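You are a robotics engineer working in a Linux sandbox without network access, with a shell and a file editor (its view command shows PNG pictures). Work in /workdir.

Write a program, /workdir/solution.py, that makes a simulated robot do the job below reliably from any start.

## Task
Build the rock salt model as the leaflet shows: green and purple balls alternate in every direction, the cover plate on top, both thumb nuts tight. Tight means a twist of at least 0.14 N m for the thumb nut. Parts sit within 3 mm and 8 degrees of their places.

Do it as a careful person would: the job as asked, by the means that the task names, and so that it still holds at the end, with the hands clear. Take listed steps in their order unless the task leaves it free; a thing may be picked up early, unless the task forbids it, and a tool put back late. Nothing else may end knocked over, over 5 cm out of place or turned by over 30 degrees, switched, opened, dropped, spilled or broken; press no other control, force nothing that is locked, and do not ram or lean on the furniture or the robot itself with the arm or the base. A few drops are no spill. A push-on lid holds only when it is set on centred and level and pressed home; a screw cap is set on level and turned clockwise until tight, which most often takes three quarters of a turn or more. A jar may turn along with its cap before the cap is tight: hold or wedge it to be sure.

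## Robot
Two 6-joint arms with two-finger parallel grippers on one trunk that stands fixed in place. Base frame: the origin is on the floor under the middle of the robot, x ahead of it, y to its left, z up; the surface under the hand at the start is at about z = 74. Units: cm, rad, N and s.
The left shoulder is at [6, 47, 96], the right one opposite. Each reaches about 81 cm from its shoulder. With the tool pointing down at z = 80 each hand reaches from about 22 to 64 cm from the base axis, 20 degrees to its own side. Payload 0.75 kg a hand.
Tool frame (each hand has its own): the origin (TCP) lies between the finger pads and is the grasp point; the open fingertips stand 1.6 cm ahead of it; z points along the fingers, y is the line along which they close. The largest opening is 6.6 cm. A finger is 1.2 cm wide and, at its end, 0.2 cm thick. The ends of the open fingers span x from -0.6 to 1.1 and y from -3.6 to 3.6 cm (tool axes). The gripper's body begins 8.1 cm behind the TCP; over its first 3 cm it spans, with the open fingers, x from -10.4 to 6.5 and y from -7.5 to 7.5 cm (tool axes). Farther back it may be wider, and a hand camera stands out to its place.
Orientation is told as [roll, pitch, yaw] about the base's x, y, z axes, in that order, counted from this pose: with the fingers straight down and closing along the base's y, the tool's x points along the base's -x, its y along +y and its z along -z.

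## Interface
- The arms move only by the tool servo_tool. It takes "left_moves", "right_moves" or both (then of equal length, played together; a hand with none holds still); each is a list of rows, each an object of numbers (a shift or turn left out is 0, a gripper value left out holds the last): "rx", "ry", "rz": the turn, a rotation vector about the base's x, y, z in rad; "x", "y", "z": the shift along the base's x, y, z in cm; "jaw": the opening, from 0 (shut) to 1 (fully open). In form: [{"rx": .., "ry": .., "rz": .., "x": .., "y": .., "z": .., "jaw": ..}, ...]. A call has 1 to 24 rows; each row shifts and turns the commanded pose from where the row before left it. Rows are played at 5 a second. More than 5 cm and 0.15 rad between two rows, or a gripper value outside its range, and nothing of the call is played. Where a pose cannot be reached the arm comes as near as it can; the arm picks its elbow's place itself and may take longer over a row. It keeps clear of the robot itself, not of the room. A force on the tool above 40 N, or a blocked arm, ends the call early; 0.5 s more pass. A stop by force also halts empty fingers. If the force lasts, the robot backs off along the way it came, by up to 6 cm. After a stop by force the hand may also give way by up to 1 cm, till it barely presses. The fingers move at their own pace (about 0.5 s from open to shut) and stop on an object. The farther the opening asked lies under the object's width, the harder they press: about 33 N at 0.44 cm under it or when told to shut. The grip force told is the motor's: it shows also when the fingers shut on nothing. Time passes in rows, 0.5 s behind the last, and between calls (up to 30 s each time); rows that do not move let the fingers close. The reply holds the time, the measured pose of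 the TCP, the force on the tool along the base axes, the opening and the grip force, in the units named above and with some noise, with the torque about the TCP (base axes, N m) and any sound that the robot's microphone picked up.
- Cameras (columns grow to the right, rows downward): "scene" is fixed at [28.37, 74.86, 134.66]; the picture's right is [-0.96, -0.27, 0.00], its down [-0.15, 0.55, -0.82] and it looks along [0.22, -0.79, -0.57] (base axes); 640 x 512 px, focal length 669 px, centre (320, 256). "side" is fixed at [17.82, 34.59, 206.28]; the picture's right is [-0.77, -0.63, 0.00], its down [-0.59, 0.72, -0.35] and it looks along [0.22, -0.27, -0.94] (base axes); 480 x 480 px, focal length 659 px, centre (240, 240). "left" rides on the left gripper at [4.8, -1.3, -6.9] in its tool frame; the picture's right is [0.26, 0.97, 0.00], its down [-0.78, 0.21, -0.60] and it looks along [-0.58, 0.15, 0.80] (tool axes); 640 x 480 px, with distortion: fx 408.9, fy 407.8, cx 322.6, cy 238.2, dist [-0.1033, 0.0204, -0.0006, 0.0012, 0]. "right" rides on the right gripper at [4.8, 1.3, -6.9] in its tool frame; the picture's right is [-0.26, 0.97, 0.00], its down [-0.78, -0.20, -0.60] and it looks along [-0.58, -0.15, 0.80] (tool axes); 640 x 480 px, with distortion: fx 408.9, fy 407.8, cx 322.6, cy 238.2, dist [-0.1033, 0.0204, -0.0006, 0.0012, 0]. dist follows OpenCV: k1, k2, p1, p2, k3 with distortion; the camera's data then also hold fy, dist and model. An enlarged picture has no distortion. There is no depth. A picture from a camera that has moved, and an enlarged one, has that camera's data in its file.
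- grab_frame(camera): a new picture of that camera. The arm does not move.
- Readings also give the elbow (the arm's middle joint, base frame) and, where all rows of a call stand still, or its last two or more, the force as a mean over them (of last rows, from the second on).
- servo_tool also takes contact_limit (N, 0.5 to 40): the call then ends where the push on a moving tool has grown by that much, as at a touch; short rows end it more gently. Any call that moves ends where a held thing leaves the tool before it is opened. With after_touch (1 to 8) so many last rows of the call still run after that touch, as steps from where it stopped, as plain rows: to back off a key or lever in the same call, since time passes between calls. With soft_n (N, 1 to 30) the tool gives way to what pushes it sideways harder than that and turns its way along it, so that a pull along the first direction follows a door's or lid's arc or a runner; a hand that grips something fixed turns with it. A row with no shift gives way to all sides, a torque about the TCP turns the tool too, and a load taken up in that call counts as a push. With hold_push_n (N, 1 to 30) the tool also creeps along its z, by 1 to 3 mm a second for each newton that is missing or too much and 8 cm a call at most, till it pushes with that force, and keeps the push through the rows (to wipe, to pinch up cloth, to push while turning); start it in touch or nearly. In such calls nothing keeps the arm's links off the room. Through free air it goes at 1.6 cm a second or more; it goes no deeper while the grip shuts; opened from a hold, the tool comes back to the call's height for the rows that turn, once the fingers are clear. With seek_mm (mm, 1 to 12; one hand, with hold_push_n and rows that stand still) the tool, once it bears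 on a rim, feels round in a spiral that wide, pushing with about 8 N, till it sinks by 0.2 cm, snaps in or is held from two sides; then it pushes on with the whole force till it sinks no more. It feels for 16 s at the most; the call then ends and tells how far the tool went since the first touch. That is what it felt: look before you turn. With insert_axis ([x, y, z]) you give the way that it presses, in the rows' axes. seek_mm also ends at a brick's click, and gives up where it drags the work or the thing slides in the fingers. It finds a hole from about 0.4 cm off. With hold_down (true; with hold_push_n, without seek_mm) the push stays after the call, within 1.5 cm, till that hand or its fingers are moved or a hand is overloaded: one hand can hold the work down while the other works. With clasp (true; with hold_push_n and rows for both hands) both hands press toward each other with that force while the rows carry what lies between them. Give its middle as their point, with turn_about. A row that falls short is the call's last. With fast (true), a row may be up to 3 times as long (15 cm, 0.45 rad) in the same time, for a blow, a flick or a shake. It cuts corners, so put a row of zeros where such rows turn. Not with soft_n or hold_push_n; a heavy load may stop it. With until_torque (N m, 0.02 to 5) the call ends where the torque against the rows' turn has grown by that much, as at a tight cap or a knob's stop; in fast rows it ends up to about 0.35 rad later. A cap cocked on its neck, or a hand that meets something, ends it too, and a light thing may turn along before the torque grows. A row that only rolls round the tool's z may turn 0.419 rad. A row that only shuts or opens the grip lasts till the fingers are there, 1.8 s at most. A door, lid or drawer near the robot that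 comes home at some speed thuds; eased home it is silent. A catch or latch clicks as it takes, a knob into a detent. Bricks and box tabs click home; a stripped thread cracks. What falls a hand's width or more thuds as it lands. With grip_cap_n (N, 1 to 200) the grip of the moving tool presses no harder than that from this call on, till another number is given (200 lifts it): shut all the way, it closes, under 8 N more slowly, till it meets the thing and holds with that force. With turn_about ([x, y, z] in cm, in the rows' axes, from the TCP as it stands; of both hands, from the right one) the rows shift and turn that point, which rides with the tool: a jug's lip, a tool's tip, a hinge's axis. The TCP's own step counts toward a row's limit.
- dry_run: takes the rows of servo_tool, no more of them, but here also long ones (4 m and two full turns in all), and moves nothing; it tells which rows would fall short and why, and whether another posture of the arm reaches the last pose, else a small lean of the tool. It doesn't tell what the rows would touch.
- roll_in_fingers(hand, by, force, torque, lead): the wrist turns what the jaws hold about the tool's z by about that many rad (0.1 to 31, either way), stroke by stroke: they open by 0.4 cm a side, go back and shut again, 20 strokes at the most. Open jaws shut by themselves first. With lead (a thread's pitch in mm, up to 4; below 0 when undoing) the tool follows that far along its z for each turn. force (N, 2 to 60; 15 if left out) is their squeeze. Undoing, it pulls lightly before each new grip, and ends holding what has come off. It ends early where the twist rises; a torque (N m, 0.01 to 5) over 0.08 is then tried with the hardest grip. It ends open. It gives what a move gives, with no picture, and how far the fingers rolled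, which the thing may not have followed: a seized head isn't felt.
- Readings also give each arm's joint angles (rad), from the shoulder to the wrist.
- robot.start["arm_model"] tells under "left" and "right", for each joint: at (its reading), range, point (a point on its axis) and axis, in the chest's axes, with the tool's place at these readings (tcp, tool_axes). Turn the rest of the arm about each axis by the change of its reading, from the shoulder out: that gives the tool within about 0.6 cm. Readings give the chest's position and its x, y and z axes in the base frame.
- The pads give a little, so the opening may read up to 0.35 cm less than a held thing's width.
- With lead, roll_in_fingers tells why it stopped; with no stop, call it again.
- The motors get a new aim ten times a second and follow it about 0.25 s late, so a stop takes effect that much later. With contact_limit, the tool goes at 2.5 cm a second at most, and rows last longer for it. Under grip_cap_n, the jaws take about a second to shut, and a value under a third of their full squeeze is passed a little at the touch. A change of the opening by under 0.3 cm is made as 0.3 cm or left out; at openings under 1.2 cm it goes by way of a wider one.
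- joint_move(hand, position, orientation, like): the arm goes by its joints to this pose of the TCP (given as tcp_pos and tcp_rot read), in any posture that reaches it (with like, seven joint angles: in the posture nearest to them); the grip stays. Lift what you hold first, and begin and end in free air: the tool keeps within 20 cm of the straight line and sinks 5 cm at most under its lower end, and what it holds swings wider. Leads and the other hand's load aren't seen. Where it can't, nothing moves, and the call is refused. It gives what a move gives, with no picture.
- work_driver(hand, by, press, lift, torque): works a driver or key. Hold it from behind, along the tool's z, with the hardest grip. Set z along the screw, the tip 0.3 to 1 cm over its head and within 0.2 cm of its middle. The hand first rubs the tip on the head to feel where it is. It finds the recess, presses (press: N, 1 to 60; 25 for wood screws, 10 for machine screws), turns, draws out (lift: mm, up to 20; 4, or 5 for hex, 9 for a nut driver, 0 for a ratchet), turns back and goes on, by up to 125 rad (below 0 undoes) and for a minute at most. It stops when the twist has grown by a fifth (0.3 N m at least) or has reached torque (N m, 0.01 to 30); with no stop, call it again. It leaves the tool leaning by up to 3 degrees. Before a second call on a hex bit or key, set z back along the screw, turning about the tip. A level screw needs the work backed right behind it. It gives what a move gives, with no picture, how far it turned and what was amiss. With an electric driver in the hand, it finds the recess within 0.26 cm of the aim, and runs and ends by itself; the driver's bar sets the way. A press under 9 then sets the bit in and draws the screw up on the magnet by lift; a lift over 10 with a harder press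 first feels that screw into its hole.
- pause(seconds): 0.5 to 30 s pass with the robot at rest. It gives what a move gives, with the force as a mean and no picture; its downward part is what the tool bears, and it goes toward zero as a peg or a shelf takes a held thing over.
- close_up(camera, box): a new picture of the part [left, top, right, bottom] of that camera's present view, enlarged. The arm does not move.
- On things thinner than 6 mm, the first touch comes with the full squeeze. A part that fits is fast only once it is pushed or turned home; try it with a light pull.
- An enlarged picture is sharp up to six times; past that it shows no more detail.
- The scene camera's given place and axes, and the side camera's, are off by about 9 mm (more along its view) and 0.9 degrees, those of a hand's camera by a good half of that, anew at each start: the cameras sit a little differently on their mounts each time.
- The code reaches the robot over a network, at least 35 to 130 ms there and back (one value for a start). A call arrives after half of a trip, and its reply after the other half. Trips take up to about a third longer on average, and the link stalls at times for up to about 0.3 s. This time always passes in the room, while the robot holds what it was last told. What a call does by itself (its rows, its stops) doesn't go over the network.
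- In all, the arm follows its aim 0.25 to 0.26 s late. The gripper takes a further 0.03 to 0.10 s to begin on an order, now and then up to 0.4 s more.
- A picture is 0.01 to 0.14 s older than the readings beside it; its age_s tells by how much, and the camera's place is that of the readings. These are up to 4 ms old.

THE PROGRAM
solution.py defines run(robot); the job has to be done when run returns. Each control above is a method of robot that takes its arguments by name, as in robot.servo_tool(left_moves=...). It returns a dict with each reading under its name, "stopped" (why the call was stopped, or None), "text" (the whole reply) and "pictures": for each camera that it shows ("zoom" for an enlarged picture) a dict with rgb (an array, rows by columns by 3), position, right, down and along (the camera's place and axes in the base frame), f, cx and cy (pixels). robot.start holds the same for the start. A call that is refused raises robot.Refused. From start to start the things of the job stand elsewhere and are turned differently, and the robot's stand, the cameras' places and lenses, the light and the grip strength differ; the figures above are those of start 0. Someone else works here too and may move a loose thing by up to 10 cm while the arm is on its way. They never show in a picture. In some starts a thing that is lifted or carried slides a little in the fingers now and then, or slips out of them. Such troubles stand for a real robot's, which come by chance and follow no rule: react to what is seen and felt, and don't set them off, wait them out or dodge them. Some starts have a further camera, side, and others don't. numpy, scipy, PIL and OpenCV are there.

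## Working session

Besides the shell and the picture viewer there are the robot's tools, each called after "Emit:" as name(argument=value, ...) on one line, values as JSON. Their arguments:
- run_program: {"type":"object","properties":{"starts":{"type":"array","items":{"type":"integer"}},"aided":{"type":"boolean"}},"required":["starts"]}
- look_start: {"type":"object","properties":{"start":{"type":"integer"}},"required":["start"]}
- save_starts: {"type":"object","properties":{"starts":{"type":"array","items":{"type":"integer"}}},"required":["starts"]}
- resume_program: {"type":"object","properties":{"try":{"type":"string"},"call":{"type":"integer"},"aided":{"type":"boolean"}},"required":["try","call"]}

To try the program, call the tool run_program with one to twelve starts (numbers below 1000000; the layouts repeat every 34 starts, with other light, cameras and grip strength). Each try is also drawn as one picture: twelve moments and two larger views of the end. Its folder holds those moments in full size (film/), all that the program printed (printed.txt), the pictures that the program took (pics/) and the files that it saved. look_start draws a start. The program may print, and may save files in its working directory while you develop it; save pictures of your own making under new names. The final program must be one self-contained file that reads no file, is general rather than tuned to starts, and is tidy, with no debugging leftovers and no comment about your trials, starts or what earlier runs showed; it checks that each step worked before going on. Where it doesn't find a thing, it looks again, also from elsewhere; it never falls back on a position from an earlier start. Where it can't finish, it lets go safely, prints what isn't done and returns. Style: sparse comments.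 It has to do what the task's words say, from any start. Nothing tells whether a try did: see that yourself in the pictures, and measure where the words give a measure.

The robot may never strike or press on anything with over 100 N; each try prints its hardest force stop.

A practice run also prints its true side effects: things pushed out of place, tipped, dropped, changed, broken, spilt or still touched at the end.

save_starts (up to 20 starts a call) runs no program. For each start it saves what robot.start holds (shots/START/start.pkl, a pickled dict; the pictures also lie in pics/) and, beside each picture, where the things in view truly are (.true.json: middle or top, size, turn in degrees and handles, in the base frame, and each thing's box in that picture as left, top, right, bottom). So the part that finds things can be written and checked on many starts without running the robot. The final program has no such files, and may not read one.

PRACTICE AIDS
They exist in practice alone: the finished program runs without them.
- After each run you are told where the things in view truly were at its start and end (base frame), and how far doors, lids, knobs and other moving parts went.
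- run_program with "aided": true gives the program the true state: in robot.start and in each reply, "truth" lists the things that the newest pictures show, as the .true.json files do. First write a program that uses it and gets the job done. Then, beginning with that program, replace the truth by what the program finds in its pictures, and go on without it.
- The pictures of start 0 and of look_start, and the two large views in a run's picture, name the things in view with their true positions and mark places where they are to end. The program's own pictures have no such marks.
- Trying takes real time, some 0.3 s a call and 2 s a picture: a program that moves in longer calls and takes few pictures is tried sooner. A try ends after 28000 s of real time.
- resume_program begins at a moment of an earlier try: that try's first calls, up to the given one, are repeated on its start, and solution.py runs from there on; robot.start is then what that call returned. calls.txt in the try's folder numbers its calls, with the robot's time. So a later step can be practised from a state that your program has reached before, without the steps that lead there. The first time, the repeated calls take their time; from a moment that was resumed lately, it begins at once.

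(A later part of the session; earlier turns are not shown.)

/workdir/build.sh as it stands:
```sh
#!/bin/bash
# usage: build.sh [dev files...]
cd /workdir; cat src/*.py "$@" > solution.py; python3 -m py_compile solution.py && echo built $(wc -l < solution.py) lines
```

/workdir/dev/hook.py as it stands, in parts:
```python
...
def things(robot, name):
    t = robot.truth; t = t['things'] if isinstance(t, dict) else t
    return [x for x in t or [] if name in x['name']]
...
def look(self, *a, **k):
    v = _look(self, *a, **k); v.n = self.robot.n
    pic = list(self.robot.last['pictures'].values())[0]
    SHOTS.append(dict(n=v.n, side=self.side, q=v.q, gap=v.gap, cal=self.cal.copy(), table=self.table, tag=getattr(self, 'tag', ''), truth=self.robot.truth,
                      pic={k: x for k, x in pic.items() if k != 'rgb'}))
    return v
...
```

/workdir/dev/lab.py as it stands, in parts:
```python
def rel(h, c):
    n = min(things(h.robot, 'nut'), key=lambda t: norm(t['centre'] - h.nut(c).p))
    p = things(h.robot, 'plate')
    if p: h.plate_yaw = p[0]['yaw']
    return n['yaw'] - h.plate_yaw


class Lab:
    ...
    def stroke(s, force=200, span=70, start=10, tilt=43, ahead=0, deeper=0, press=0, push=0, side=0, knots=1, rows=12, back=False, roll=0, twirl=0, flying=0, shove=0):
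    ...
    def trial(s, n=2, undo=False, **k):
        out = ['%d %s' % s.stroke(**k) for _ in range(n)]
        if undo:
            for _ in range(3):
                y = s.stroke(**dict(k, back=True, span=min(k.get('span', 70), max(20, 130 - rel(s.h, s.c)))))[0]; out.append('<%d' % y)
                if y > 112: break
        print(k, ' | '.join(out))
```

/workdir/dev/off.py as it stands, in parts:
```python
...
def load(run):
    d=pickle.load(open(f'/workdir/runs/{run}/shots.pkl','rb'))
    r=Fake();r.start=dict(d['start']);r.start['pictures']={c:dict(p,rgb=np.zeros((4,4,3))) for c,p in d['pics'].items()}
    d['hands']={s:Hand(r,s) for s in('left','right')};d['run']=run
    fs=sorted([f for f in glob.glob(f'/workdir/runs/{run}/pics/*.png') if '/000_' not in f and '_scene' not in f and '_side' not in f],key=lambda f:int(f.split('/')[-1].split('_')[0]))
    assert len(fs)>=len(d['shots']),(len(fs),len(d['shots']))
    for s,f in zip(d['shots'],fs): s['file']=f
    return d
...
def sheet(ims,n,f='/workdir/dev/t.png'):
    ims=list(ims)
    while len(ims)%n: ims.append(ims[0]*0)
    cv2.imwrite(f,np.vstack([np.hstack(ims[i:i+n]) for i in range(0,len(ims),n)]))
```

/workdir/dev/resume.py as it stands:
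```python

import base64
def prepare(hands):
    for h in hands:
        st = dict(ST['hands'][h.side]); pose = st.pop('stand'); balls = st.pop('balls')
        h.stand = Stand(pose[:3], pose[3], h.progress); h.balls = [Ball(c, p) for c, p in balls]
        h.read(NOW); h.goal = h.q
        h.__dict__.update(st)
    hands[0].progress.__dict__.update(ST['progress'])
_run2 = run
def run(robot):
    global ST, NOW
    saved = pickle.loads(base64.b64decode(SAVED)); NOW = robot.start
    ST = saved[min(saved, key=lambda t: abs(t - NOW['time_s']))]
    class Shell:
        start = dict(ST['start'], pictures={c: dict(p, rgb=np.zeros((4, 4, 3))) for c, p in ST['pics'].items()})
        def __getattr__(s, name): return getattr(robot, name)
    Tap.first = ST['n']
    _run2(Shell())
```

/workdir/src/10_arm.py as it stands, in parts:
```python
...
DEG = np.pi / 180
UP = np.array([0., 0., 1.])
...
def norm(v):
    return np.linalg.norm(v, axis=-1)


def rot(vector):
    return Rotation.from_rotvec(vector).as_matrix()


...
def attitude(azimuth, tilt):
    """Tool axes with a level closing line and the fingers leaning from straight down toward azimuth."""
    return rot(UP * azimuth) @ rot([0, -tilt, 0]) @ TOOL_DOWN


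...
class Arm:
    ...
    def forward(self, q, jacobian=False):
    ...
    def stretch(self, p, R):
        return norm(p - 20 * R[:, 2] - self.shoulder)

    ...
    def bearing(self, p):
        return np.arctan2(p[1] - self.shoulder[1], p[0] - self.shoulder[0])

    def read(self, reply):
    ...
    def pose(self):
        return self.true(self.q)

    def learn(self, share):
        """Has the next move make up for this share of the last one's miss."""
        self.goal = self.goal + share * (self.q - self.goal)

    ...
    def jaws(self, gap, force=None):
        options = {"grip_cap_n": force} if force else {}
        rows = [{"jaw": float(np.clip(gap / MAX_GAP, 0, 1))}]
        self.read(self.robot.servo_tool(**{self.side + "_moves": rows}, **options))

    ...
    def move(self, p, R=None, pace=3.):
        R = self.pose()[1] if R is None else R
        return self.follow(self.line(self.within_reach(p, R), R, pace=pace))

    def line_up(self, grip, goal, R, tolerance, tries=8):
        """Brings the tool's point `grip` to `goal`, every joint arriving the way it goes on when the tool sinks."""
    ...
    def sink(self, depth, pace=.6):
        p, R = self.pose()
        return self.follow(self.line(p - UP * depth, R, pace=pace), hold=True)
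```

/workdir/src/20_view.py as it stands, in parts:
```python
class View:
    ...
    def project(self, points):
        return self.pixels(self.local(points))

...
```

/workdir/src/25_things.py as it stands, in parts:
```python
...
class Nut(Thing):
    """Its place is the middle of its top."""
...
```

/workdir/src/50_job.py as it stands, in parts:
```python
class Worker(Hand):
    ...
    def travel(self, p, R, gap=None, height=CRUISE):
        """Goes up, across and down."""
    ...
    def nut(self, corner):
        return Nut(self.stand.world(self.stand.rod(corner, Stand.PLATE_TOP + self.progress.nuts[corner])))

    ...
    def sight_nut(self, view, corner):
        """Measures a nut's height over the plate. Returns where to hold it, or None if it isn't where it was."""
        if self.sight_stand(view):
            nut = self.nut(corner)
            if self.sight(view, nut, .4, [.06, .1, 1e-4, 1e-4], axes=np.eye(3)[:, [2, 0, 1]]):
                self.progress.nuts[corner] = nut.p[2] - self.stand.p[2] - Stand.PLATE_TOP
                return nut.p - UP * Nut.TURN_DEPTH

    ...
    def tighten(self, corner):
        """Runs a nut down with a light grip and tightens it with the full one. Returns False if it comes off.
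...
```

Emit:
run_program(starts=[127], aided=true)

```text
start 127: the program ran to its end; ended at 276 s after 175 calls; force stops 0; side effects: none; picture: runs/035_start127/film.png
truly, at the start (base frame, cm): sodium ball middle [48.9, -18.2, 76.3], turned -87.0 degrees; sodium ball middle [43.1, -24.5, 76.3], turned -87.0 degrees; chloride ball middle [49.3, -24.2, 77.2], turned -87.0 degrees; chloride ball middle [48.6, -12.2, 77.2], turned -87.0 degrees; sodium ball middle [42.4, -12.5, 76.3], turned -87.0 degrees; sodium ball middle [42.1, 14.8, 76.3], turned -125.0 degrees; chloride ball middle [42.7, -18.5, 77.2], turned -87.0 degrees; chloride ball middle [45.6, 19.7, 77.2], turned -125.0 degrees; sodium ball middle [37.0, 18.3, 76.3], turned -125.0 degrees; sodium ball middle [40.5, 23.3, 76.3], turned -125.0 degrees; chloride ball middle [49.0, 24.6, 77.2], turned -125.0 degrees; chloride ball middle [43.9, 28.2, 77.2], turned -125.0 degrees; cover plate middle [60.6, -20.1, 76.0], turned -77.0 degrees; thumb nut middle [59.2, -13.9, 75.5], turned 103.0 degrees; thumb nut middle [62.1, -26.4, 75.5], turned 103.0 degrees; peg board middle [45.8, -18.4, 75.1], turned -87.0 degrees
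truly, at the end (base frame, cm): sodium ball middle [48.9, -18.2, 76.3], turned -87.0 degrees; sodium ball middle [43.1, -24.5, 76.3], turned -87.0 degrees; chloride ball middle [49.3, -24.2, 77.2], turned -87.0 degrees; chloride ball middle [48.6, -12.2, 77.2], turned -87.0 degrees; sodium ball middle [42.4, -12.5, 76.3], turned -87.0 degrees; sodium ball middle [42.1, 14.8, 76.3], turned -125.0 degrees; chloride ball middle [42.7, -18.5, 77.2], turned -87.0 degrees; chloride ball middle [45.6, 19.7, 77.2], turned -125.0 degrees; sodium ball middle [37.0, 18.3, 76.3], turned -125.0 degrees; sodium ball middle [40.5, 23.3, 76.3], turned -125.0 degrees; chloride ball middle [49.0, 24.6, 77.2], turned -125.0 degrees; chloride ball middle [43.9, 28.2, 77.2], turned -125.0 degrees; cover plate middle [60.6, -20.1, 76.0], turned -77.0 degrees; thumb nut middle [59.2, -13.9, 75.5], turned 103.0 degrees; thumb nut middle [62.1, -26.4, 75.5], turned 103.0 degrees; peg board middle [45.8, -18.4, 75.1], turned -87.0 degrees
30 0 j1 -0.50 (0.22) j2 -1.71 (-0.24) j4 -0.13 (0.02) j5 -0.08 (-0.01)
42 0 j1 -0.71 (0.42) j2 -1.81 (-0.08) j4 -0.65 (-0.26) j5 -0.09 (-0.00)
54 0 j1 -0.16 (0.70) j2 -2.00 (-1.59) j4 -0.89 (-0.37) j5 -0.08 (0.00)
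50 25 j1 -1.03 (0.06) j2 -2.06 (-0.57) j4 0.08 (-0.47) j5 -0.08 (-0.00)
58 45 j1 -1.62 (0.50) j2 -1.83 (-0.05) j4 -0.14 (0.05) j5 -0.07 (0.05)
50 -25 j1 -1.00 (0.58) j2 -1.17 (-0.27) j4 -0.05 (-0.32) j5 -0.11 (-0.01)
42 -50 j1 -0.92 (0.08) j2 -1.82 (-0.03) j4 0.48 (0.62) j5 -0.12 (0.00)
```

```bash
cd /workdir; cat > dev/e16.py <<'EOF'


def build(hands, progress):
    left, h = hands; c = (-1, -1)
    lab = Lab(h, c)
    lab.stroke(force=0)
    lab.trial(3)
    grip = h.nut(c).p - UP * .5
    h.move(h.pose()[0] + UP * 3)
    R = attitude(h.bearing(grip), 20 * DEG); point = np.array([0, 0, 1.15])
    print('stretch', h.stretch(grip - R @ point, R))
    h.travel(grip + UP * 2 - R @ point, R, Nut.width + 2, 16)
    for _ in range(2):
        g = h.sight_nut(h.look(), c); grip = grip if g is None else h.nut(c).p - UP * .5
        h.line_up(point, grip + UP * 2, R, .1)
    h.sink(2); h.look()
    p, Rn = h.pose(); print('miss', p + Rn @ point - grip, rel(h, c))
    z = h.forward(h.q)[1][:, 2]
    rows = lambda a, n: [dict(zip(('rx', 'ry', 'rz'), (z * a).tolist()))] * n
    home = h.q[5]
    for force, torque in [(0, .02), (0, .05), (200, .08), (200, .11), (200, .14), (200, .17), (200, .2), (200, .24), (200, .14), (200, .17), (200, 0), (14, .08), (14, .11), (14, .14)]:
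        h.jaws(3.2); d = (h.q[5] - home) * np.sign(h.forward(h.q, True)[2][3:, 5] @ z)
        h.read(h.robot.servo_tool(right_moves=rows((-.3 - d) / 5, 5) + rows(.05, 2))); t0 = h.torque @ z
        if force: h.jaws(0, force)
        q0 = h.q[5]
        r = h.robot.servo_tool(right_moves=rows(.04, 10), **({'until_torque': torque} if torque else {})); h.read(r); t1 = h.torque @ z; q1 = h.q[5]
        h.jaws(3.2); h.look()
        print(force, torque, rel(h, c), 'turned %.2f tz %.2f -> %.2f' % (q1 - q0, t0, t1), (r['stopped'] or '')[:110])
    h.read(h.robot.servo_tool(right_moves=rows(-.05, 4)))
    for torque in (.14, .2):
        r = h.robot.roll_in_fingers(hand='right', by=.4, force=15, torque=torque, lead=.8); h.read(r); h.look()
        print(torque, rel(h, c), r['stopped'], '|', ' '.join(l for l in r['text'].split('\n') if not l.startswith(('left_', 'right_', 'chest', 'time')))[:400])
EOF
./build.sh dev/hook.py dev/full.py dev/st.py dev/resume.py dev/lab.py dev/e16.py
```

```text
built 1619 lines
```

Emit:
resume_program(try="026_start127", call=1092, aided=true)

```text
start 127: the program ran to its end; ended at 2045 s after 142 calls; force stops 0; side effects: none; picture: runs/036_start127/film.png
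truly, at the start (base frame, cm): sodium ball middle [48.9, -18.2, 76.3], turned -87.0 degrees; sodium ball middle [43.1, -24.5, 76.3], turned -87.0 degrees; chloride ball middle [49.3, -24.2, 77.2], turned -87.0 degrees; chloride ball middle [48.6, -12.2, 77.2], turned -87.0 degrees; sodium ball middle [42.4, -12.5, 76.3], turned -87.0 degrees; sodium ball middle [42.1, 14.8, 76.3], turned -125.0 degrees; chloride ball middle [42.7, -18.5, 77.2], turned -87.0 degrees; chloride ball middle [45.6, 19.7, 77.2], turned -125.0 degrees; sodium ball middle [37.0, 18.3, 76.3], turned -125.0 degrees; sodium ball middle [40.5, 23.3, 76.3], turned -125.0 degrees; chloride ball middle [49.0, 24.6, 77.2], turned -125.0 degrees; chloride ball middle [43.9, 28.2, 77.2], turned -125.0 degrees; cover plate middle [60.6, -20.1, 76.0], turned -77.0 degrees; thumb nut middle [59.2, -13.9, 75.5], turned 103.0 degrees; thumb nut middle [62.1, -26.4, 75.5], turned 103.0 degrees; peg board middle [45.8, -18.4, 75.1], turned -87.0 degrees
truly, at the end (base frame, cm): sodium ball middle [53.5, -0.1, 83.9], turned -37.0 degrees; sodium ball middle [53.4, -0.2, 77.8], turned -36.0 degrees; chloride ball middle [53.5, -0.1, 80.8], turned -37.0 degrees; chloride ball middle [50.1, -0.3, 83.9], turned -38.0 degrees; sodium ball middle [50.2, -0.3, 80.8], turned -37.0 degrees; sodium ball middle [49.9, 3.0, 83.9], turned -163.0 degrees; chloride ball middle [50.2, -0.4, 77.8], turned -36.0 degrees; chloride ball middle [50.0, 3.0, 80.8], turned -165.0 degrees; sodium ball middle [50.0, 3.0, 77.8], turned -170.0 degrees; chloride ball middle [53.3, 3.2, 83.9], turned -167.0 degrees; chloride ball middle [53.3, 3.1, 77.8], turned -175.0 degrees; cover plate middle [51.7, 1.4, 86.3], turned 3.0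 degrees; thumb nut middle [50.1, -0.4, 87.4], turned -58.0 degrees; thumb nut middle [53.3, 3.2, 87.4], turned 163.0 degrees; lattice stand middle [51.7, 1.4, 80.9], turned -86.0 degrees; peg board middle [42.8, 21.9, 75.1], turned -126.0 degrees
{} 93 tw21 g23 gap1.99 [8, 3, -2] | 87 tw30 g23 gap1.99 [-2, 2, -3] | 86 tw26 g23 gap1.99 [3, 2, 5]
stretch 58.680160669934104
miss [-0.29  0.04 -0.17] 86.0
0 0.02 86.0 turned 0.41 tz -0.12 -> -0.07 
0 0.05 86.0 turned 0.41 tz -0.07 -> -0.07 
200 0.08 64.0 turned 0.39 tz -0.06 -> -0.26 
200 0.11 45.0 turned 0.39 tz -0.10 -> -0.26 
200 0.14 21.0 turned 0.39 tz -0.12 -> -0.26 
200 0.17 3.0 turned 0.40 tz -0.07 -> -0.23 
200 0.2 -17.0 turned 0.39 tz -0.09 -> -0.32 
200 0.24 -33.0 turned 0.40 tz -0.09 -> -0.23 
200 0.14 -40.0 turned 0.34 tz -0.09 -> 0.17 stopped in row 10 (right hand): the torque grew by the amount asked; the commanded pose is now the measured on
200 0.17 -45.0 turned 0.40 tz -0.10 -> -0.25 
200 0 -56.0 turned 0.40 tz -0.10 -> -0.25 
14 0.08 -59.0 turned 0.22 tz -0.05 -> 0.06 stopped in row 6 (right hand): the torque grew by the amount asked; the commanded pose is now the measured one
14 0.11 -63.0 turned 0.32 tz -0.05 -> 0.13 stopped in row 9 (right hand): the torque grew by the amount asked; the commanded pose is now the measured one
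14 0.14 -64.0 turned 0.40 tz -0.11 -> -0.24 
0.14 -62.0 the twist at the wrist rose to the torque asked for | fingers rolled: 0.0 strokes: 2 stopped: the twist at the wrist rose to the torque asked for
0.2 -61.0 the grip shut on nothing | fingers rolled: 0.209 strokes: 1 stopped: the grip shut on nothing
The rock salt model is built.
```

```bash
cd /workdir
cat runs/036_start127/log.txt | cut -c1-200 | tail -8; python3 - <<'EOF'
exec(open('dev/off.py').read())
d=load('036_start127')
for s in d['shots']:
    t=s['truth'];t=t['things'] if isinstance(t,dict) else t
    print(s['n'],[(int(x['yaw']),x['tilt'],x['centre'][2]) for x in sorted(t,key=lambda x:(x['name'],x['centre'][0])) if 'nut' in x['name'] or 'plate' in x['name']])
S=d['shots']
ims=[cv2.resize(cv2.imread(S[i]['file'])[130:370,190:510],None,fx=1.5,fy=1.5,interpolation=cv2.INTER_CUBIC) for i in (5,-17,-14,-9,-3,-1)]
sheet(ims,3)
EOF
```

```text
  #1197 STOP stopped in row 10 (right hand): the torque grew by the amount asked; the commanded pose is now the measured one
  #1215 STOP stopped in row 6 (right hand): the torque grew by the amount asked; the commanded pose is now the measured one
  #1221 STOP stopped in row 9 (right hand): the torque grew by the amount asked; the commanded pose is now the measured one
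  #1231 STOP the twist at the wrist rose to the torque asked for
  #1233 STOP the grip shut on nothing
END 1234 2045.2 29
1096 [(4, 0, 86.3), (124, 0, 87.4), (155, 0, 87.4)]
1103 [(4, 0, 86.3), (124, 0, 87.4), (155, 0, 87.4)]
1106 [(4, 0, 86.3), (124, 0, 87.4), (155, 0, 87.4)]
1108 [(4, 0, 86.3), (124, 0, 87.4), (155, 0, 87.4)]
1111 [(4, 0, 86.3), (124, 0, 87.4), (155, 0, 87.4)]
1115 [(4, 0, 86.3), (97, 0, 87.4), (155, 0, 87.4)]
1118 [(4, 0, 86.3), (97, 0, 87.4), (155, 0, 87.4)]
1122 [(4, 0, 86.3), (91, 0, 87.4), (155, 0, 87.4)]
1125 [(4, 0, 86.3), (91, 0, 87.4), (155, 0, 87.4)]
1129 [(4, 0, 86.3), (90, 0, 87.4), (155, 0, 87.4)]
1132 [(4, 0, 86.3), (90, 0, 87.4), (155, 0, 87.4)]
1137 [(4, 0, 86.3), (90, 0, 87.4), (155, 0, 87.4)]
1147 [(4, 0, 86.3), (90, 0, 87.4), (155, 0, 87.4)]
1152 [(4, 0, 86.3), (90, 0, 87.4), (155, 0, 87.4)]
1157 [(4, 0, 86.3), (90, 0, 87.4), (155, 0, 87.4)]
1163 [(5, 0, 86.3), (69, 0, 87.4), (155, 0, 87.4)]
1169 [(5, 0, 86.3), (50, 0, 87.4), (154, 0, 87.4)]
1175 [(5, 0, 86.3), (26, 0, 87.4), (154, 0, 87.4)]
1181 [(4, 0, 86.3), (7, 0, 87.4), (154, 0, 87.4)]
1187 [(4, 0, 86.3), (-13, 0, 87.4), (155, 0, 87.4)]
1193 [(4, 0, 86.3), (-29, 0, 87.4), (156, 0, 87.4)]
1199 [(4, 0, 86.3), (-36, 0, 87.4), (156, 0, 87.4)]
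1205 [(4, 0, 86.3), (-41, 0, 87.4), (157, 0, 87.4)]
1211 [(4, 0, 86.3), (-52, 0, 87.4), (159, 0, 87.4)]
1217 [(4, 0, 86.3), (-55, 0, 87.4), (160, 0, 87.4)]
1223 [(4, 0, 86.3), (-59, 0, 87.4), (162, 0, 87.4)]
1229 [(4, 0, 86.3), (-60, 0, 87.4), (162, 0, 87.4)]
1232 [(3, 0, 86.3), (-59, 0, 87.4), (163, 0, 87.4)]
1234 [(3, 0, 86.3), (-58, 0, 87.4), (163, 0, 87.4)]
```

View /workdir/dev/t.png

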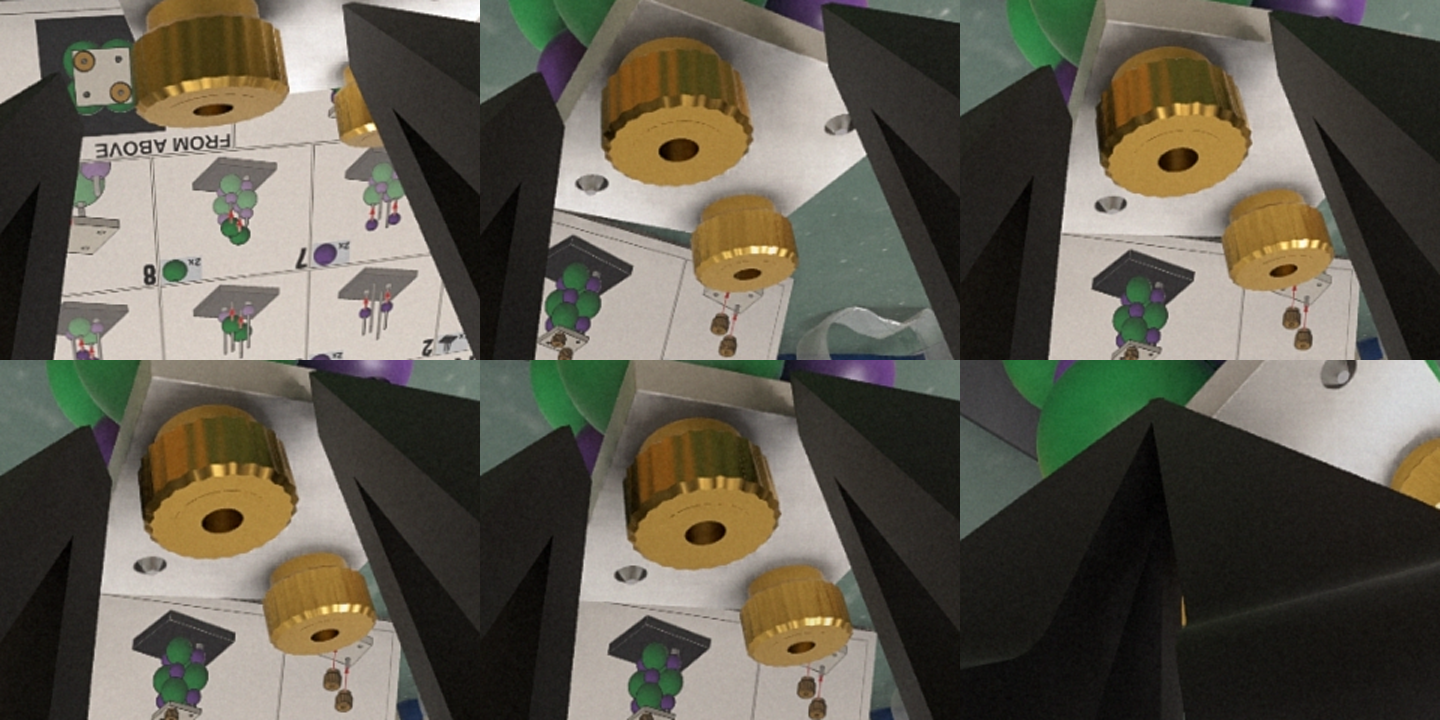

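```bash
cd /workdir; cat >> dev/lab.py <<'EOF'


class Roll:
    def __init__(s, h, c, tilt=20, z0=1.15, depth=.5):
        s.h, s.c = h, c
        h.progress.nuts[c] = 1.43
        grip = h.nut(c).p - UP * depth
        h.jaws(Nut.width + 2); h.move(h.pose()[0] + UP * 3)
        R = attitude(h.bearing(grip), tilt * DEG); point = np.array([0, 0, z0])
        h.travel(grip + UP * 2 - R @ point, R, Nut.width + 2, 16)
        for _ in range(2):
            g = h.sight_nut(h.look(), c); grip = grip if g is None else h.nut(c).p - UP * depth
            h.line_up(point, grip + UP * 2, R, .1)
        h.sink(2)
        for _ in range(3):
            g = h.sight_nut(h.look(), c); grip = grip if g is None else h.nut(c).p - UP * depth
            h.line_up(point, grip, R, .07)
        h.look(); p, Rn = h.pose(); print('miss', p + Rn @ point - grip, rel(h, c), 'stretch %.1f' % h.stretch(p, Rn))
        s.z = h.forward(h.q)[1][:, 2]; s.at = 0

    def rows(s, a, n):
        s.at += a
        return [dict(zip(('rx', 'ry', 'rz'), (s.z * a / n).tolist()))] * n

    def stroke(s, force=200, span=.4, n=10, series=0):
        h = s.h; sign = np.sign(span)
        h.read(h.robot.servo_tool(right_moves=s.rows(-span / 2 - sign * .08 - s.at, 4) + s.rows(sign * .08, 2)))
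        if force: h.jaws(0, force)
        h.read(h.robot.servo_tool(right_moves=s.rows(span, n))); t = [(h.reply['time_s'], h.torque @ s.z, h.q[5])]; f = h.force
        for _ in range(series):
            h.read(h.robot.grab_frame(camera='right')); t.append((h.reply['time_s'], h.torque @ s.z, h.q[5]))
        if series: print('   ', ' '.join('%.2f:%d/%d' % (a - t[0][0], b * 100, (q - t[0][2]) * 1000) for a, b, q in t))
        if force: h.jaws(3.2)
        far = min(things(h.robot, 'nut'), key=lambda t: -t['centre'][0])['yaw'] - h.plate_yaw
        return '%d:%d' % (rel(h, s.c), -t[0][1] * 100) + ('(%d)' % far if far != getattr(s, 'far', 0) and not setattr(s, 'far', far) else '')
EOF
cat > dev/e17.py <<'EOF'


def build(hands, progress):
    left, h = hands; c = (-1, -1)
    r = Roll(h, c)
    print('open', [r.stroke(0, -.4), r.stroke(0, .4), r.stroke(0, .4)])
    print('undo', *[r.stroke(200, -.4) for _ in range(6)])
    print('do', *[r.stroke(200, .4) for _ in range(20)])
    print(r.stroke(200, .4, series=8), r.stroke(200, .4, n=3, series=8), r.stroke(200, .4, n=24, series=4))
    print('grips', *[r.stroke(f, .4) for f in (6, 10, 14, 18, 200, 200)])
    print('undo', *[r.stroke(200, -.4) for _ in range(8)])
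    h.move(h.pose()[0] + UP * 4)
EOF
./build.sh dev/hook.py dev/full.py dev/st.py dev/resume.py dev/lab.py dev/e17.py
```

```text
built 1634 lines
```

Emit:
resume_program(try="026_start127", call=1092, aided=true)

```text
start 127: the program crashed; ended at 2065 s after 159 calls; force stops 0; side effects: salt cover is still touched; salt nut is still touched; picture: runs/037_start127/film.png
truly, at the start (base frame, cm): sodium ball middle [48.9, -18.2, 76.3], turned -87.0 degrees; sodium ball middle [43.1, -24.5, 76.3], turned -87.0 degrees; chloride ball middle [49.3, -24.2, 77.2], turned -87.0 degrees; chloride ball middle [48.6, -12.2, 77.2], turned -87.0 degrees; sodium ball middle [42.4, -12.5, 76.3], turned -87.0 degrees; sodium ball middle [42.1, 14.8, 76.3], turned -125.0 degrees; chloride ball middle [42.7, -18.5, 77.2], turned -87.0 degrees; chloride ball middle [45.6, 19.7, 77.2], turned -125.0 degrees; sodium ball middle [37.0, 18.3, 76.3], turned -125.0 degrees; sodium ball middle [40.5, 23.3, 76.3], turned -125.0 degrees; chloride ball middle [49.0, 24.6, 77.2], turned -125.0 degrees; chloride ball middle [43.9, 28.2, 77.2], turned -125.0 degrees; cover plate middle [60.6, -20.1, 76.0], turned -77.0 degrees; thumb nut middle [59.2, -13.9, 75.5], turned 103.0 degrees; thumb nut middle [62.1, -26.4, 75.5], turned 103.0 degrees; peg board middle [45.8, -18.4, 75.1], turned -87.0 degrees
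truly, at the end (base frame, cm): sodium ball middle [53.5, -0.1, 83.9], turned -38.0 degrees; sodium ball middle [53.5, -0.1, 77.8], turned -36.0 degrees; chloride ball middle [53.5, -0.1, 80.8], turned -37.0 degrees; chloride ball middle [50.2, -0.3, 83.9], turned -38.0 degrees; sodium ball middle [50.2, -0.3, 80.8], turned -37.0 degrees; sodium ball middle [49.9, 3.0, 83.9], turned -163.0 degrees; chloride ball middle [50.2, -0.4, 77.8], turned -36.0 degrees; chloride ball middle [50.0, 3.0, 80.8], turned -165.0 degrees; sodium ball middle [50.0, 3.0, 77.8], turned -170.0 degrees; chloride ball middle [53.3, 3.2, 83.9], turned -166.0 degrees; chloride ball middle [53.3, 3.2, 77.8], turned -175.0 degrees; cover plate middle [51.8, 1.5, 86.3], turned 4.0 degrees; thumb nut middle [50.2, -0.3, 87.4], turned -146.0 degrees; thumb nut middle [53.3, 3.2, 87.4], turned 162.0 degrees; lattice stand middle [51.7, 1.5, 80.9], turned -86.0 degrees; peg board middle [42.8, 21.9, 75.1], turned -126.0 degrees
miss [-0.04 -0.08 -0.07] 120.0 stretch 58.6
open ['120:-2(151)', '120:12', '120:6']
undo 140:-16 157:-19(150) -185:-19 -162:-22(149) -141:-17(150) -119:-16
do -138:20 -162:24 -183:16(151) 152:23 132:23 109:22 87:28 64:20 44:24 21:23 0:31 -22:29 -41:37(152) -59:22 -70:22(155) -86:30(154) -98:23(155) -113:35(156) -131:24(157) -149:37(158)
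Traceback (most recent call last):
  File "solution.py", line 1524, in run
    _run2(Shell())
    ~~~~~^^^^^^^^^
  File "solution.py", line 1501, in run
    try: _run(robot)
         ~~~~^^^^^^^
  File "solution.py", line 1405, in run
    build(hands, progress)
    ~~~~~^^^^^^^^^^^^^^^^^
  File "solution.py", line 1631, in build
    print(r.stroke(200, .4, series=8), r.stroke(200, .4, n=3, series=8), r.stroke(200, .4, n=24, series=4))
          ~~~~~~~~^^^^^^^^^^^^^^^^^^^
  File "solution.py", line 1618, in stroke
    h.read(h.robot.grab_frame(camera='right')); t.append((h.reply['time_s'], h.torque @ s.z, h.q[5]))
    ~~~~~~^^^^^^^^^^^^^^^^^^^^^^^^^^^^^^^^^^^^
  File "solution.py", line 159, in read
    R = Rotation.from_euler("xyz", reply[side + "_tcp_rot"]).as_matrix() @ TOOL_DOWN
                                   ~~~~~^^^^^^^^^^^^^^^^^^^
KeyError: 'right_tcp_rot'
```

```bash
cd /workdir; python3 - <<'EOF'
s=open('dev/lab.py').read()
s=s.replace("h.read(h.robot.grab_frame(camera='right')); t.append","h.read(h.robot.pause(seconds=.5)); t.append")
s+='''

def orbit(r, force=200, span=.4, n=10, z0=1.15):
    h = r.h; sign = np.sign(span)
    if r.at: h.read(h.robot.servo_tool(right_moves=r.rows(-r.at, 3)))
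    if not hasattr(r, 'pose'): r.pose = h.forward(h.goal + h.drag); r.az = 0
    p0, R0 = r.pose; pivot = p0 + R0[:, 2] * z0
    def rows(to, n):
        out = []
        for az in np.linspace(r.az, to, n + 1)[1:]:
            d = rot(UP * az) @ (p0 - pivot) - rot(UP * r.az) @ (p0 - pivot)
            out.append(dict(x=d[0], y=d[1], z=d[2], rz=az - r.az)); r.az = az
        return out
    h.read(h.robot.servo_tool(right_moves=rows(span / 2 + sign * .08, 6) + rows(span / 2, 2)))
    if force: h.jaws(0, force)
    h.read(h.robot.servo_tool(right_moves=rows(-span / 2, n))); p, R = h.pose(); t = h.torque[2] - np.cross(R[:, 2] * z0, h.force)[2] / 100
    if force: h.jaws(3.2)
    h.read(h.robot.servo_tool(right_moves=rows(0, 3)))
    return '%d:%d' % (rel(h, r.c), t * 100)


def portrait(h, c):
    h.learn(1); h.goal = h.q - h.drag * 0
    h.move(h.pose()[0] + UP * 4)
    R = attitude(h.bearing(h.nut(c).p) + 35 * DEG, 45 * DEG); g = h.nut(c).p + UP * .3
    h.travel(g - R @ h.TIP, R, 6.6, 16); v = h.look()
    u, w = v.project(h.nut(c).p - UP * 1.2); h.look((u - 80, w - 60, u + 80, w + 60))
    print('portrait', rel(h, c), h.robot.n)
'''
open('dev/lab.py','w').write(s)
EOF
cat > dev/e17.py <<'EOF'


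def build(hands, progress):
    left, h = hands; c = (-1, -1); progress.nuts[c] = 1.43
    h.jaws(3.6); h.sight_nut(h.look(), c)
    portrait(h, c)
    r = Roll(h, c)
    print('open', *[orbit(r, 0) for _ in range(3)])
    print('orbit20', *[orbit(r) for _ in range(8)])
    print('roll', *[r.stroke() for _ in range(2)])
    print('orbit20', *[orbit(r) for _ in range(3)])
    print('orbit20 undo', *[orbit(r, span=-.4) for _ in range(3)])
    print('roll', *[r.stroke() for _ in range(6)])
    print('orbit20', *[orbit(r) for _ in range(3)])
    print('orbit20 undo', *[orbit(r, span=-.4) for _ in range(2)])
    print('roll', *[r.stroke() for _ in range(16)])
    h.goal = h.q; h.drag = np.zeros(6)
    portrait(h, c)
    h.move(h.pose()[0] + UP * 4)
EOF
./build.sh dev/hook.py dev/full.py dev/st.py dev/resume.py dev/lab.py dev/e17.py
```

```text
built 1669 lines
```

Emit:
resume_program(try="026_start127", call=1092, aided=true)

```text
start 127: the program ran to its end; ended at 2204 s after 251 calls; force stops 0; side effects: none; picture: runs/038_start127/film.png
truly, at the start (base frame, cm): sodium ball middle [48.9, -18.2, 76.3], turned -87.0 degrees; sodium ball middle [43.1, -24.5, 76.3], turned -87.0 degrees; chloride ball middle [49.3, -24.2, 77.2], turned -87.0 degrees; chloride ball middle [48.6, -12.2, 77.2], turned -87.0 degrees; sodium ball middle [42.4, -12.5, 76.3], turned -87.0 degrees; sodium ball middle [42.1, 14.8, 76.3], turned -125.0 degrees; chloride ball middle [42.7, -18.5, 77.2], turned -87.0 degrees; chloride ball middle [45.6, 19.7, 77.2], turned -125.0 degrees; sodium ball middle [37.0, 18.3, 76.3], turned -125.0 degrees; sodium ball middle [40.5, 23.3, 76.3], turned -125.0 degrees; chloride ball middle [49.0, 24.6, 77.2], turned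 -125.0 degrees; chloride ball middle [43.9, 28.2, 77.2], turned -125.0 degrees; cover plate middle [60.6, -20.1, 76.0], turned -77.0 degrees; thumb nut middle [59.2, -13.9, 75.5], turned 103.0 degrees; thumb nut middle [62.1, -26.4, 75.5], turned 103.0 degrees; peg board middle [45.8, -18.4, 75.1], turned -87.0 degrees
truly, at the end (base frame, cm): sodium ball middle [53.1, -0.6, 83.9], turned -40.0 degrees; sodium ball middle [53.0, -0.6, 77.8], turned -38.0 degrees; chloride ball middle [53.1, -0.6, 80.8], turned -40.0 degrees; chloride ball middle [49.7, -0.7, 83.9], turned -38.0 degrees; sodium ball middle [49.8, -0.7, 80.8], turned -39.0 degrees; sodium ball middle [49.7, 2.6, 83.9], turned -165.0 degrees; chloride ball middle [49.8, -0.7, 77.8], turned -38.0 degrees; chloride ball middle [49.7, 2.6, 80.8], turned -167.0 degrees; sodium ball middle [49.7, 2.6, 77.8], turned -172.0 degrees; chloride ball middle [53.0, 2.8, 83.9], turned -167.0 degrees; chloride ball middle [53.0, 2.7, 77.8], turned -176.0 degrees; cover plate middle [51.4, 1.0, 86.3], turned 2.0 degrees; thumb nut middle [49.8, -0.7, 87.4], turned -139.0 degrees; thumb nut middle [53.0, 2.7, 87.4], turned 176.0 degrees; lattice stand middle [51.4, 1.0, 80.9], turned -88.0 degrees; peg board middle [42.8, 21.9, 75.1], turned -126.0 degrees
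portrait 120.0 1098
miss [-0.2  -0.11 -0.18] 120.0 stretch 58.7
open 119:9 119:9 119:7
orbit20 97:17 79:26 60:18 43:22 20:20 0:23 -19:29 -35:25
roll -44:18(154) -43:20(155)
orbit20 -55:23 -69:20 -88:23
orbit20 undo -65:-14 -47:-16 -24:-14
roll -40:25(158) -59:26(159) -69:26 -86:24 -95:20(160) -113:33(161)
orbit20 -132:16 -141:17 -141:19
orbit20 undo -118:-22 -94:-21
roll -107:28(162) -120:29(164) -131:25(166) -140:18(167) -141:22(168) -140:20 -141:22 -141:20(169) -141:19(170) -141:21 -141:18(171) -141:21 -142:22(172) -141:23 -140:32(173) -141:23(174)
portrait -141.0 1342
The rock salt model is built.
```

```bash
cd /workdir; python3 - <<'EOF'
exec(open('dev/off.py').read())
import glob
fs=sorted(glob.glob('runs/038_start127/pics/*zoom*.png'));print(fs)
ims=[cv2.imread(f) for f in fs];print(ims[0].shape)
sheet([cv2.resize(i,(800,600)) for i in ims],2)
EOF
```

```text
['runs/038_start127/pics/1169_zoom.png', 'runs/038_start127/pics/1416_zoom.png']
(480, 640, 3)
```

View /workdir/dev/t.png

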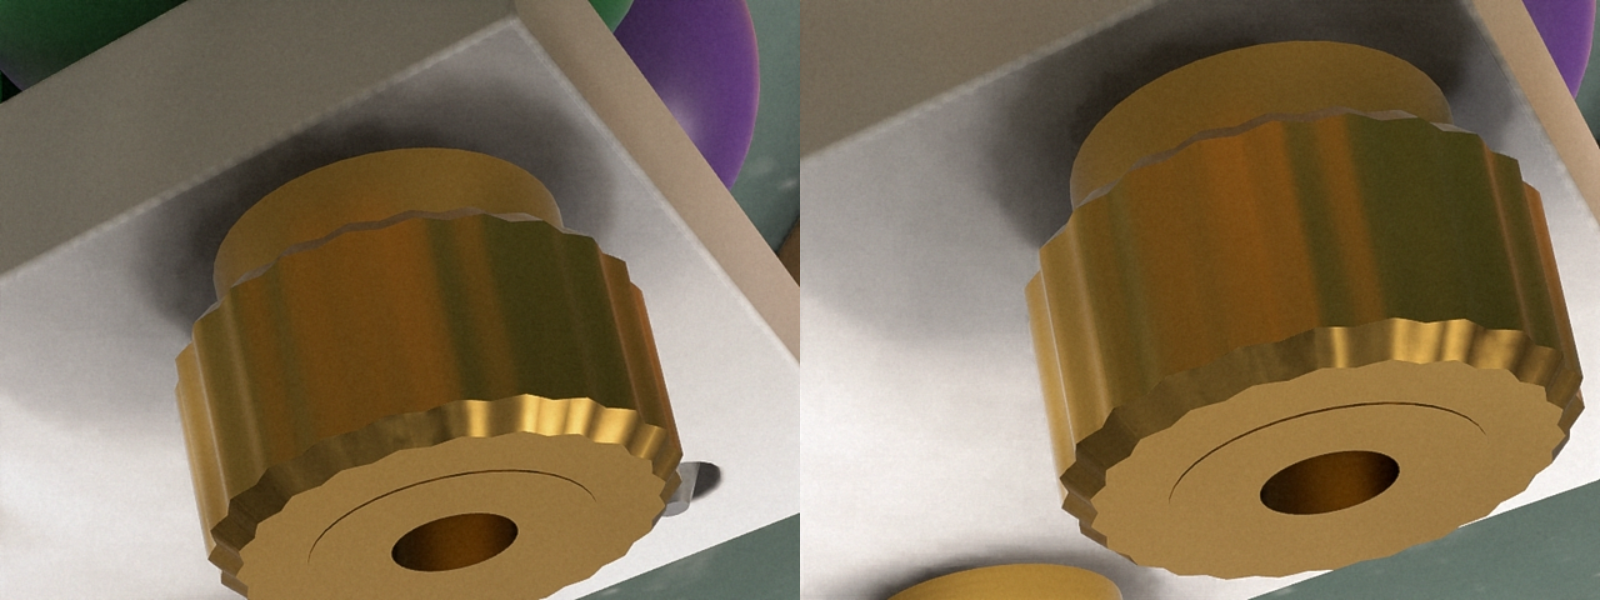

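```bash
cd /workdir; cat >> dev/lab.py <<'EOF'


def heights(h, c):
    p = h.nut(c).p; t = h.robot.truth; t = t['things'] if isinstance(t, dict) else t
    near = min(things(h.robot, 'nut'), key=lambda t: norm(t['centre'] - p))
    return [x['centre'][2] for x in sorted(t, key=lambda x: x['centre'][2]) if norm((np.array(x['centre']) - near['centre'])[:2]) < .6 or 'plate' in x['name']]


def far(h, c):
    return int(max(things(h.robot, 'nut'), key=lambda t: norm(t['centre'] - h.nut(c).p))['yaw'] - h.plate_yaw)


def again(h, c, **k):
    h.goal = h.q; h.drag = np.zeros(6)
    return Roll(h, c, **k)
EOF
cat > dev/e17.py <<'EOF'


def build(hands, progress):
    left, h = hands; c = (-1, -1); progress.nuts[c] = 1.43
    h.jaws(3.6); h.sight_nut(h.look(), c)
    for k in range(6):
        r = again(h, c, tilt=24, z0=1.15)
        print(orbit(r, 0, .6, 12), '|', *[orbit(r, 200, .6, 12) for _ in range(5)], far(h, c), heights(h, c))
    h.goal = h.q; h.drag = np.zeros(6)
    portrait(h, c)
    h.move(h.pose()[0] + UP * 4)
EOF
./build.sh dev/hook.py dev/full.py dev/st.py dev/resume.py dev/lab.py dev/e17.py
```

```text
built 1676 lines
```

Emit:
resume_program(try="026_start127", call=1092, aided=true)

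```text
start 127: the program ran to its end; ended at 2390 s after 373 calls; force stops 0; side effects: none; picture: runs/039_start127/film.png
truly, at the start (base frame, cm): sodium ball middle [48.9, -18.2, 76.3], turned -87.0 degrees; sodium ball middle [43.1, -24.5, 76.3], turned -87.0 degrees; chloride ball middle [49.3, -24.2, 77.2], turned -87.0 degrees; chloride ball middle [48.6, -12.2, 77.2], turned -87.0 degrees; sodium ball middle [42.4, -12.5, 76.3], turned -87.0 degrees; sodium ball middle [42.1, 14.8, 76.3], turned -125.0 degrees; chloride ball middle [42.7, -18.5, 77.2], turned -87.0 degrees; chloride ball middle [45.6, 19.7, 77.2], turned -125.0 degrees; sodium ball middle [37.0, 18.3, 76.3], turned -125.0 degrees; sodium ball middle [40.5, 23.3, 76.3], turned -125.0 degrees; chloride ball middle [49.0, 24.6, 77.2], turned -125.0 degrees; chloride ball middle [43.9, 28.2, 77.2], turned -125.0 degrees; cover plate middle [60.6, -20.1, 76.0], turned -77.0 degrees; thumb nut middle [59.2, -13.9, 75.5], turned 103.0 degrees; thumb nut middle [62.1, -26.4, 75.5], turned 103.0 degrees; peg board middle [45.8, -18.4, 75.1], turned -87.0 degrees
truly, at the end (base frame, cm): sodium ball middle [53.5, 0.0, 83.9], turned -36.0 degrees; sodium ball middle [53.5, -0.1, 77.8], turned -35.0 degrees; chloride ball middle [53.6, 0.0, 80.8], turned -36.0 degrees; chloride ball middle [50.1, -0.3, 83.9], turned -35.0 degrees; sodium ball middle [50.2, -0.2, 80.8], turned -35.0 degrees; sodium ball middle [49.9, 3.0, 83.9], turned -161.0 degrees; chloride ball middle [50.2, -0.3, 77.8], turned -33.0 degrees; chloride ball middle [50.0, 3.0, 80.8], turned -164.0 degrees; sodium ball middle [49.9, 3.0, 77.8], turned -169.0 degrees; chloride ball middle [53.2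, 3.4, 83.9], turned -162.0 degrees; chloride ball middle [53.2, 3.3, 77.8], turned -173.0 degrees; cover plate middle [51.7, 1.5, 86.3], turned 5.0 degrees; thumb nut middle [50.2, -0.3, 87.4], turned -136.0 degrees; thumb nut middle [53.3, 3.3, 87.4], turned 178.0 degrees; lattice stand middle [51.7, 1.5, 80.9], turned -85.0 degrees; peg board middle [42.8, 21.9, 75.1], turned -126.0 degrees
miss [-0.11 -0.03  0.  ] 120.0 stretch 57.2
120:12 | 87:15 59:22 41:11 10:20 -10:14 151 [77.8, 80.8, 83.9, 86.3, 87.4]
miss [-0.15 -0.11 -0.2 ] -10.0 stretch 57.1
-10:12 | -33:16 -51:17 -71:23 -92:24 -115:24 159 [77.8, 80.8, 83.9, 86.3, 87.4]
miss [-0.03 -0.08 -0.01] -115.0 stretch 57.2
-114:9 | -137:25 -140:24 -141:22 -141:25 -141:25 165 [77.8, 80.8, 83.9, 86.3, 87.4]
miss [-0.08 -0.03 -0.12] -141.0 stretch 57.1
-140:6 | -139:24 -140:30 -140:28 -140:26 -140:33 169 [77.8, 80.8, 83.9, 86.3, 87.4]
miss [-0.02 -0.04  0.15] -140.0 stretch 57.1
-139:9 | -140:20 -140:30 -140:20 -140:21 -139:22 172 [77.8, 80.8, 83.9, 86.3, 87.4]
miss [-0.08  0.01  0.03] -139.0 stretch 57.1
-138:8 | -140:31 -140:30 -140:20 -140:21 -140:26 173 [77.8, 80.8, 83.9, 86.3, 87.4]
portrait -141.0 1464
The rock salt model is built.
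```

```bash
cd /workdir
python3 - <<'EOF'
s=open('dev/lab.py').read()
s=s.replace("def __init__(s, h, c, tilt=20, z0=1.15, depth=.5):\n        s.h, s.c = h, c","def __init__(s, h, c, tilt=20, z0=1.15, depth=.5, x0=0, az=0):\n        s.h, s.c = h, c; s.point = np.array([x0, 0, z0])")
s=s.replace("R = attitude(h.bearing(grip), tilt * DEG); point = np.array([0, 0, z0])","R = attitude(h.bearing(grip) + az * DEG, tilt * DEG); point = s.point")
s=s.replace("pivot = p0 + R0[:, 2] * z0","pivot = p0 + R0 @ r.point").replace("np.cross(R[:, 2] * z0, h.force)","np.cross(R @ r.point, h.force)")
s=s.replace("print('miss', p + Rn @ point - grip, rel(h, c), 'stretch %.1f' % h.stretch(p, Rn))","print('miss', p + Rn @ point - grip, end=' ')")
open('dev/lab.py','w').write(s)
EOF
cat > dev/e17.py <<'EOF'


def build(hands, progress):
    left, h = hands; c = (-1, -1); progress.nuts[c] = 1.43
    h.jaws(3.6); h.sight_nut(h.look(), c)
    T = dict(x0=.815, z0=1.555, depth=.97)
    for k, n in [(dict(T, tilt=43), 12), (dict(T, tilt=43), 24), (dict(tilt=43, depth=.25), 12), (dict(tilt=43, x0=.3, z0=1.555, depth=.6), 12), (dict(T, tilt=24), 12),
                 (dict(tilt=24), 5), (dict(T, tilt=43), 12), (dict(tilt=24, x0=.3, z0=1.555, depth=.6), 12)]:
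        r = again(h, c, **k)
        print(k, n, orbit(r, 0, .6, n), '|', *[orbit(r, 200, .6, n) for _ in range(3)])
    h.goal = h.q; h.drag = np.zeros(6)
    h.move(h.pose()[0] + UP * 4)
EOF
./build.sh dev/hook.py dev/full.py dev/st.py dev/resume.py dev/lab.py dev/e17.py
```

```text
built 1677 lines
```

Emit:
resume_program(try="026_start127", call=1092, aided=true)

```text
start 127: the program ran to its end; ended at 2428 s after 393 calls; force stops 2, the hardest at 42 N; side effects: none; picture: runs/040_start127/film.png
truly, at the start (base frame, cm): sodium ball middle [48.9, -18.2, 76.3], turned -87.0 degrees; sodium ball middle [43.1, -24.5, 76.3], turned -87.0 degrees; chloride ball middle [49.3, -24.2, 77.2], turned -87.0 degrees; chloride ball middle [48.6, -12.2, 77.2], turned -87.0 degrees; sodium ball middle [42.4, -12.5, 76.3], turned -87.0 degrees; sodium ball middle [42.1, 14.8, 76.3], turned -125.0 degrees; chloride ball middle [42.7, -18.5, 77.2], turned -87.0 degrees; chloride ball middle [45.6, 19.7, 77.2], turned -125.0 degrees; sodium ball middle [37.0, 18.3, 76.3], turned -125.0 degrees; sodium ball middle [40.5, 23.3, 76.3], turned -125.0 degrees; chloride ball middle [49.0, 24.6, 77.2], turned -125.0 degrees; chloride ball middle [43.9, 28.2, 77.2], turned -125.0 degrees; cover plate middle [60.6, -20.1, 76.0], turned -77.0 degrees; thumb nut middle [59.2, -13.9, 75.5], turned 103.0 degrees; thumb nut middle [62.1, -26.4, 75.5], turned 103.0 degrees; peg board middle [45.8, -18.4, 75.1], turned -87.0 degrees
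truly, at the end (base frame, cm): sodium ball middle [54.1, -2.8, 83.9], turned -29.0 degrees; sodium ball middle [54.1, -2.8, 77.8], turned -32.0 degrees; chloride ball middle [54.1, -2.8, 80.8], turned -33.0 degrees; chloride ball middle [50.7, -3.3, 83.9], turned -33.0 degrees; sodium ball middle [50.8, -3.2, 80.8], turned -33.0 degrees; sodium ball middle [50.3, 0.0, 83.9], turned -164.0 degrees; chloride ball middle [50.8, -3.3, 77.8], turned -31.0 degrees; chloride ball middle [50.3, 0.1, 80.8], turned -160.0 degrees; sodium ball middle [50.3, 0.0, 77.8], turned -165.0 degrees; chloride ball middle [53.6, 0.5, 83.9], turned -160.0 degrees; chloride ball middle [53.6, 0.4, 77.8], turned -170.0 degrees; cover plate middle [52.2, -1.3, 86.3], turned 8.0 degrees; thumb nut middle [50.8, -3.3, 87.4], turned -129.0 degrees; thumb nut middle [53.6, 0.5, 87.4], turned 171.0 degrees; lattice stand middle [52.2, -1.4, 80.9], turned -82.0 degrees; peg board middle [42.8, 21.9, 75.1], turned -126.0 degrees
miss [-0.1  -0.02 -0.05] {'x0': 0.815, 'z0': 1.555, 'depth': 0.97, 'tilt': 43} 12 120:11 | 84:16 54:10 20:10
miss [-0.1  -0.05 -0.07] {'x0': 0.815, 'z0': 1.555, 'depth': 0.97, 'tilt': 43} 24 21:6 | -8:13 -6:12 -36:15
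miss [-0.13 -0.01  0.03] {'tilt': 43, 'depth': 0.25} 12 -33:10 | -47:25 -66:25 -83:27
miss [-0.12 -0.05  0.11] {'tilt': 43, 'x0': 0.3, 'z0': 1.555, 'depth': 0.6} 12 -83:9 | -105:15 -125:18 -140:4
miss [-0.06 -0.02 -0.03] {'x0': 0.815, 'z0': 1.555, 'depth': 0.97, 'tilt': 24} 12 -139:9 | -140:18 -140:17 -135:10
miss [ 0.4  -0.12  1.15] {'tilt': 24} 5 -134:28 | -140:32 -140:25 -140:33
miss [-0.83  0.88  0.63] {'x0': 0.815, 'z0': 1.555, 'depth': 0.97, 'tilt': 43} 12 -139:7 | -140:0 -140:6 -139:10
miss [-0.05  0.04  0.05] {'tilt': 24, 'x0': 0.3, 'z0': 1.555, 'depth': 0.6} 12 163:39 | 164:5 164:11 163:9
The rock salt model is built.
```

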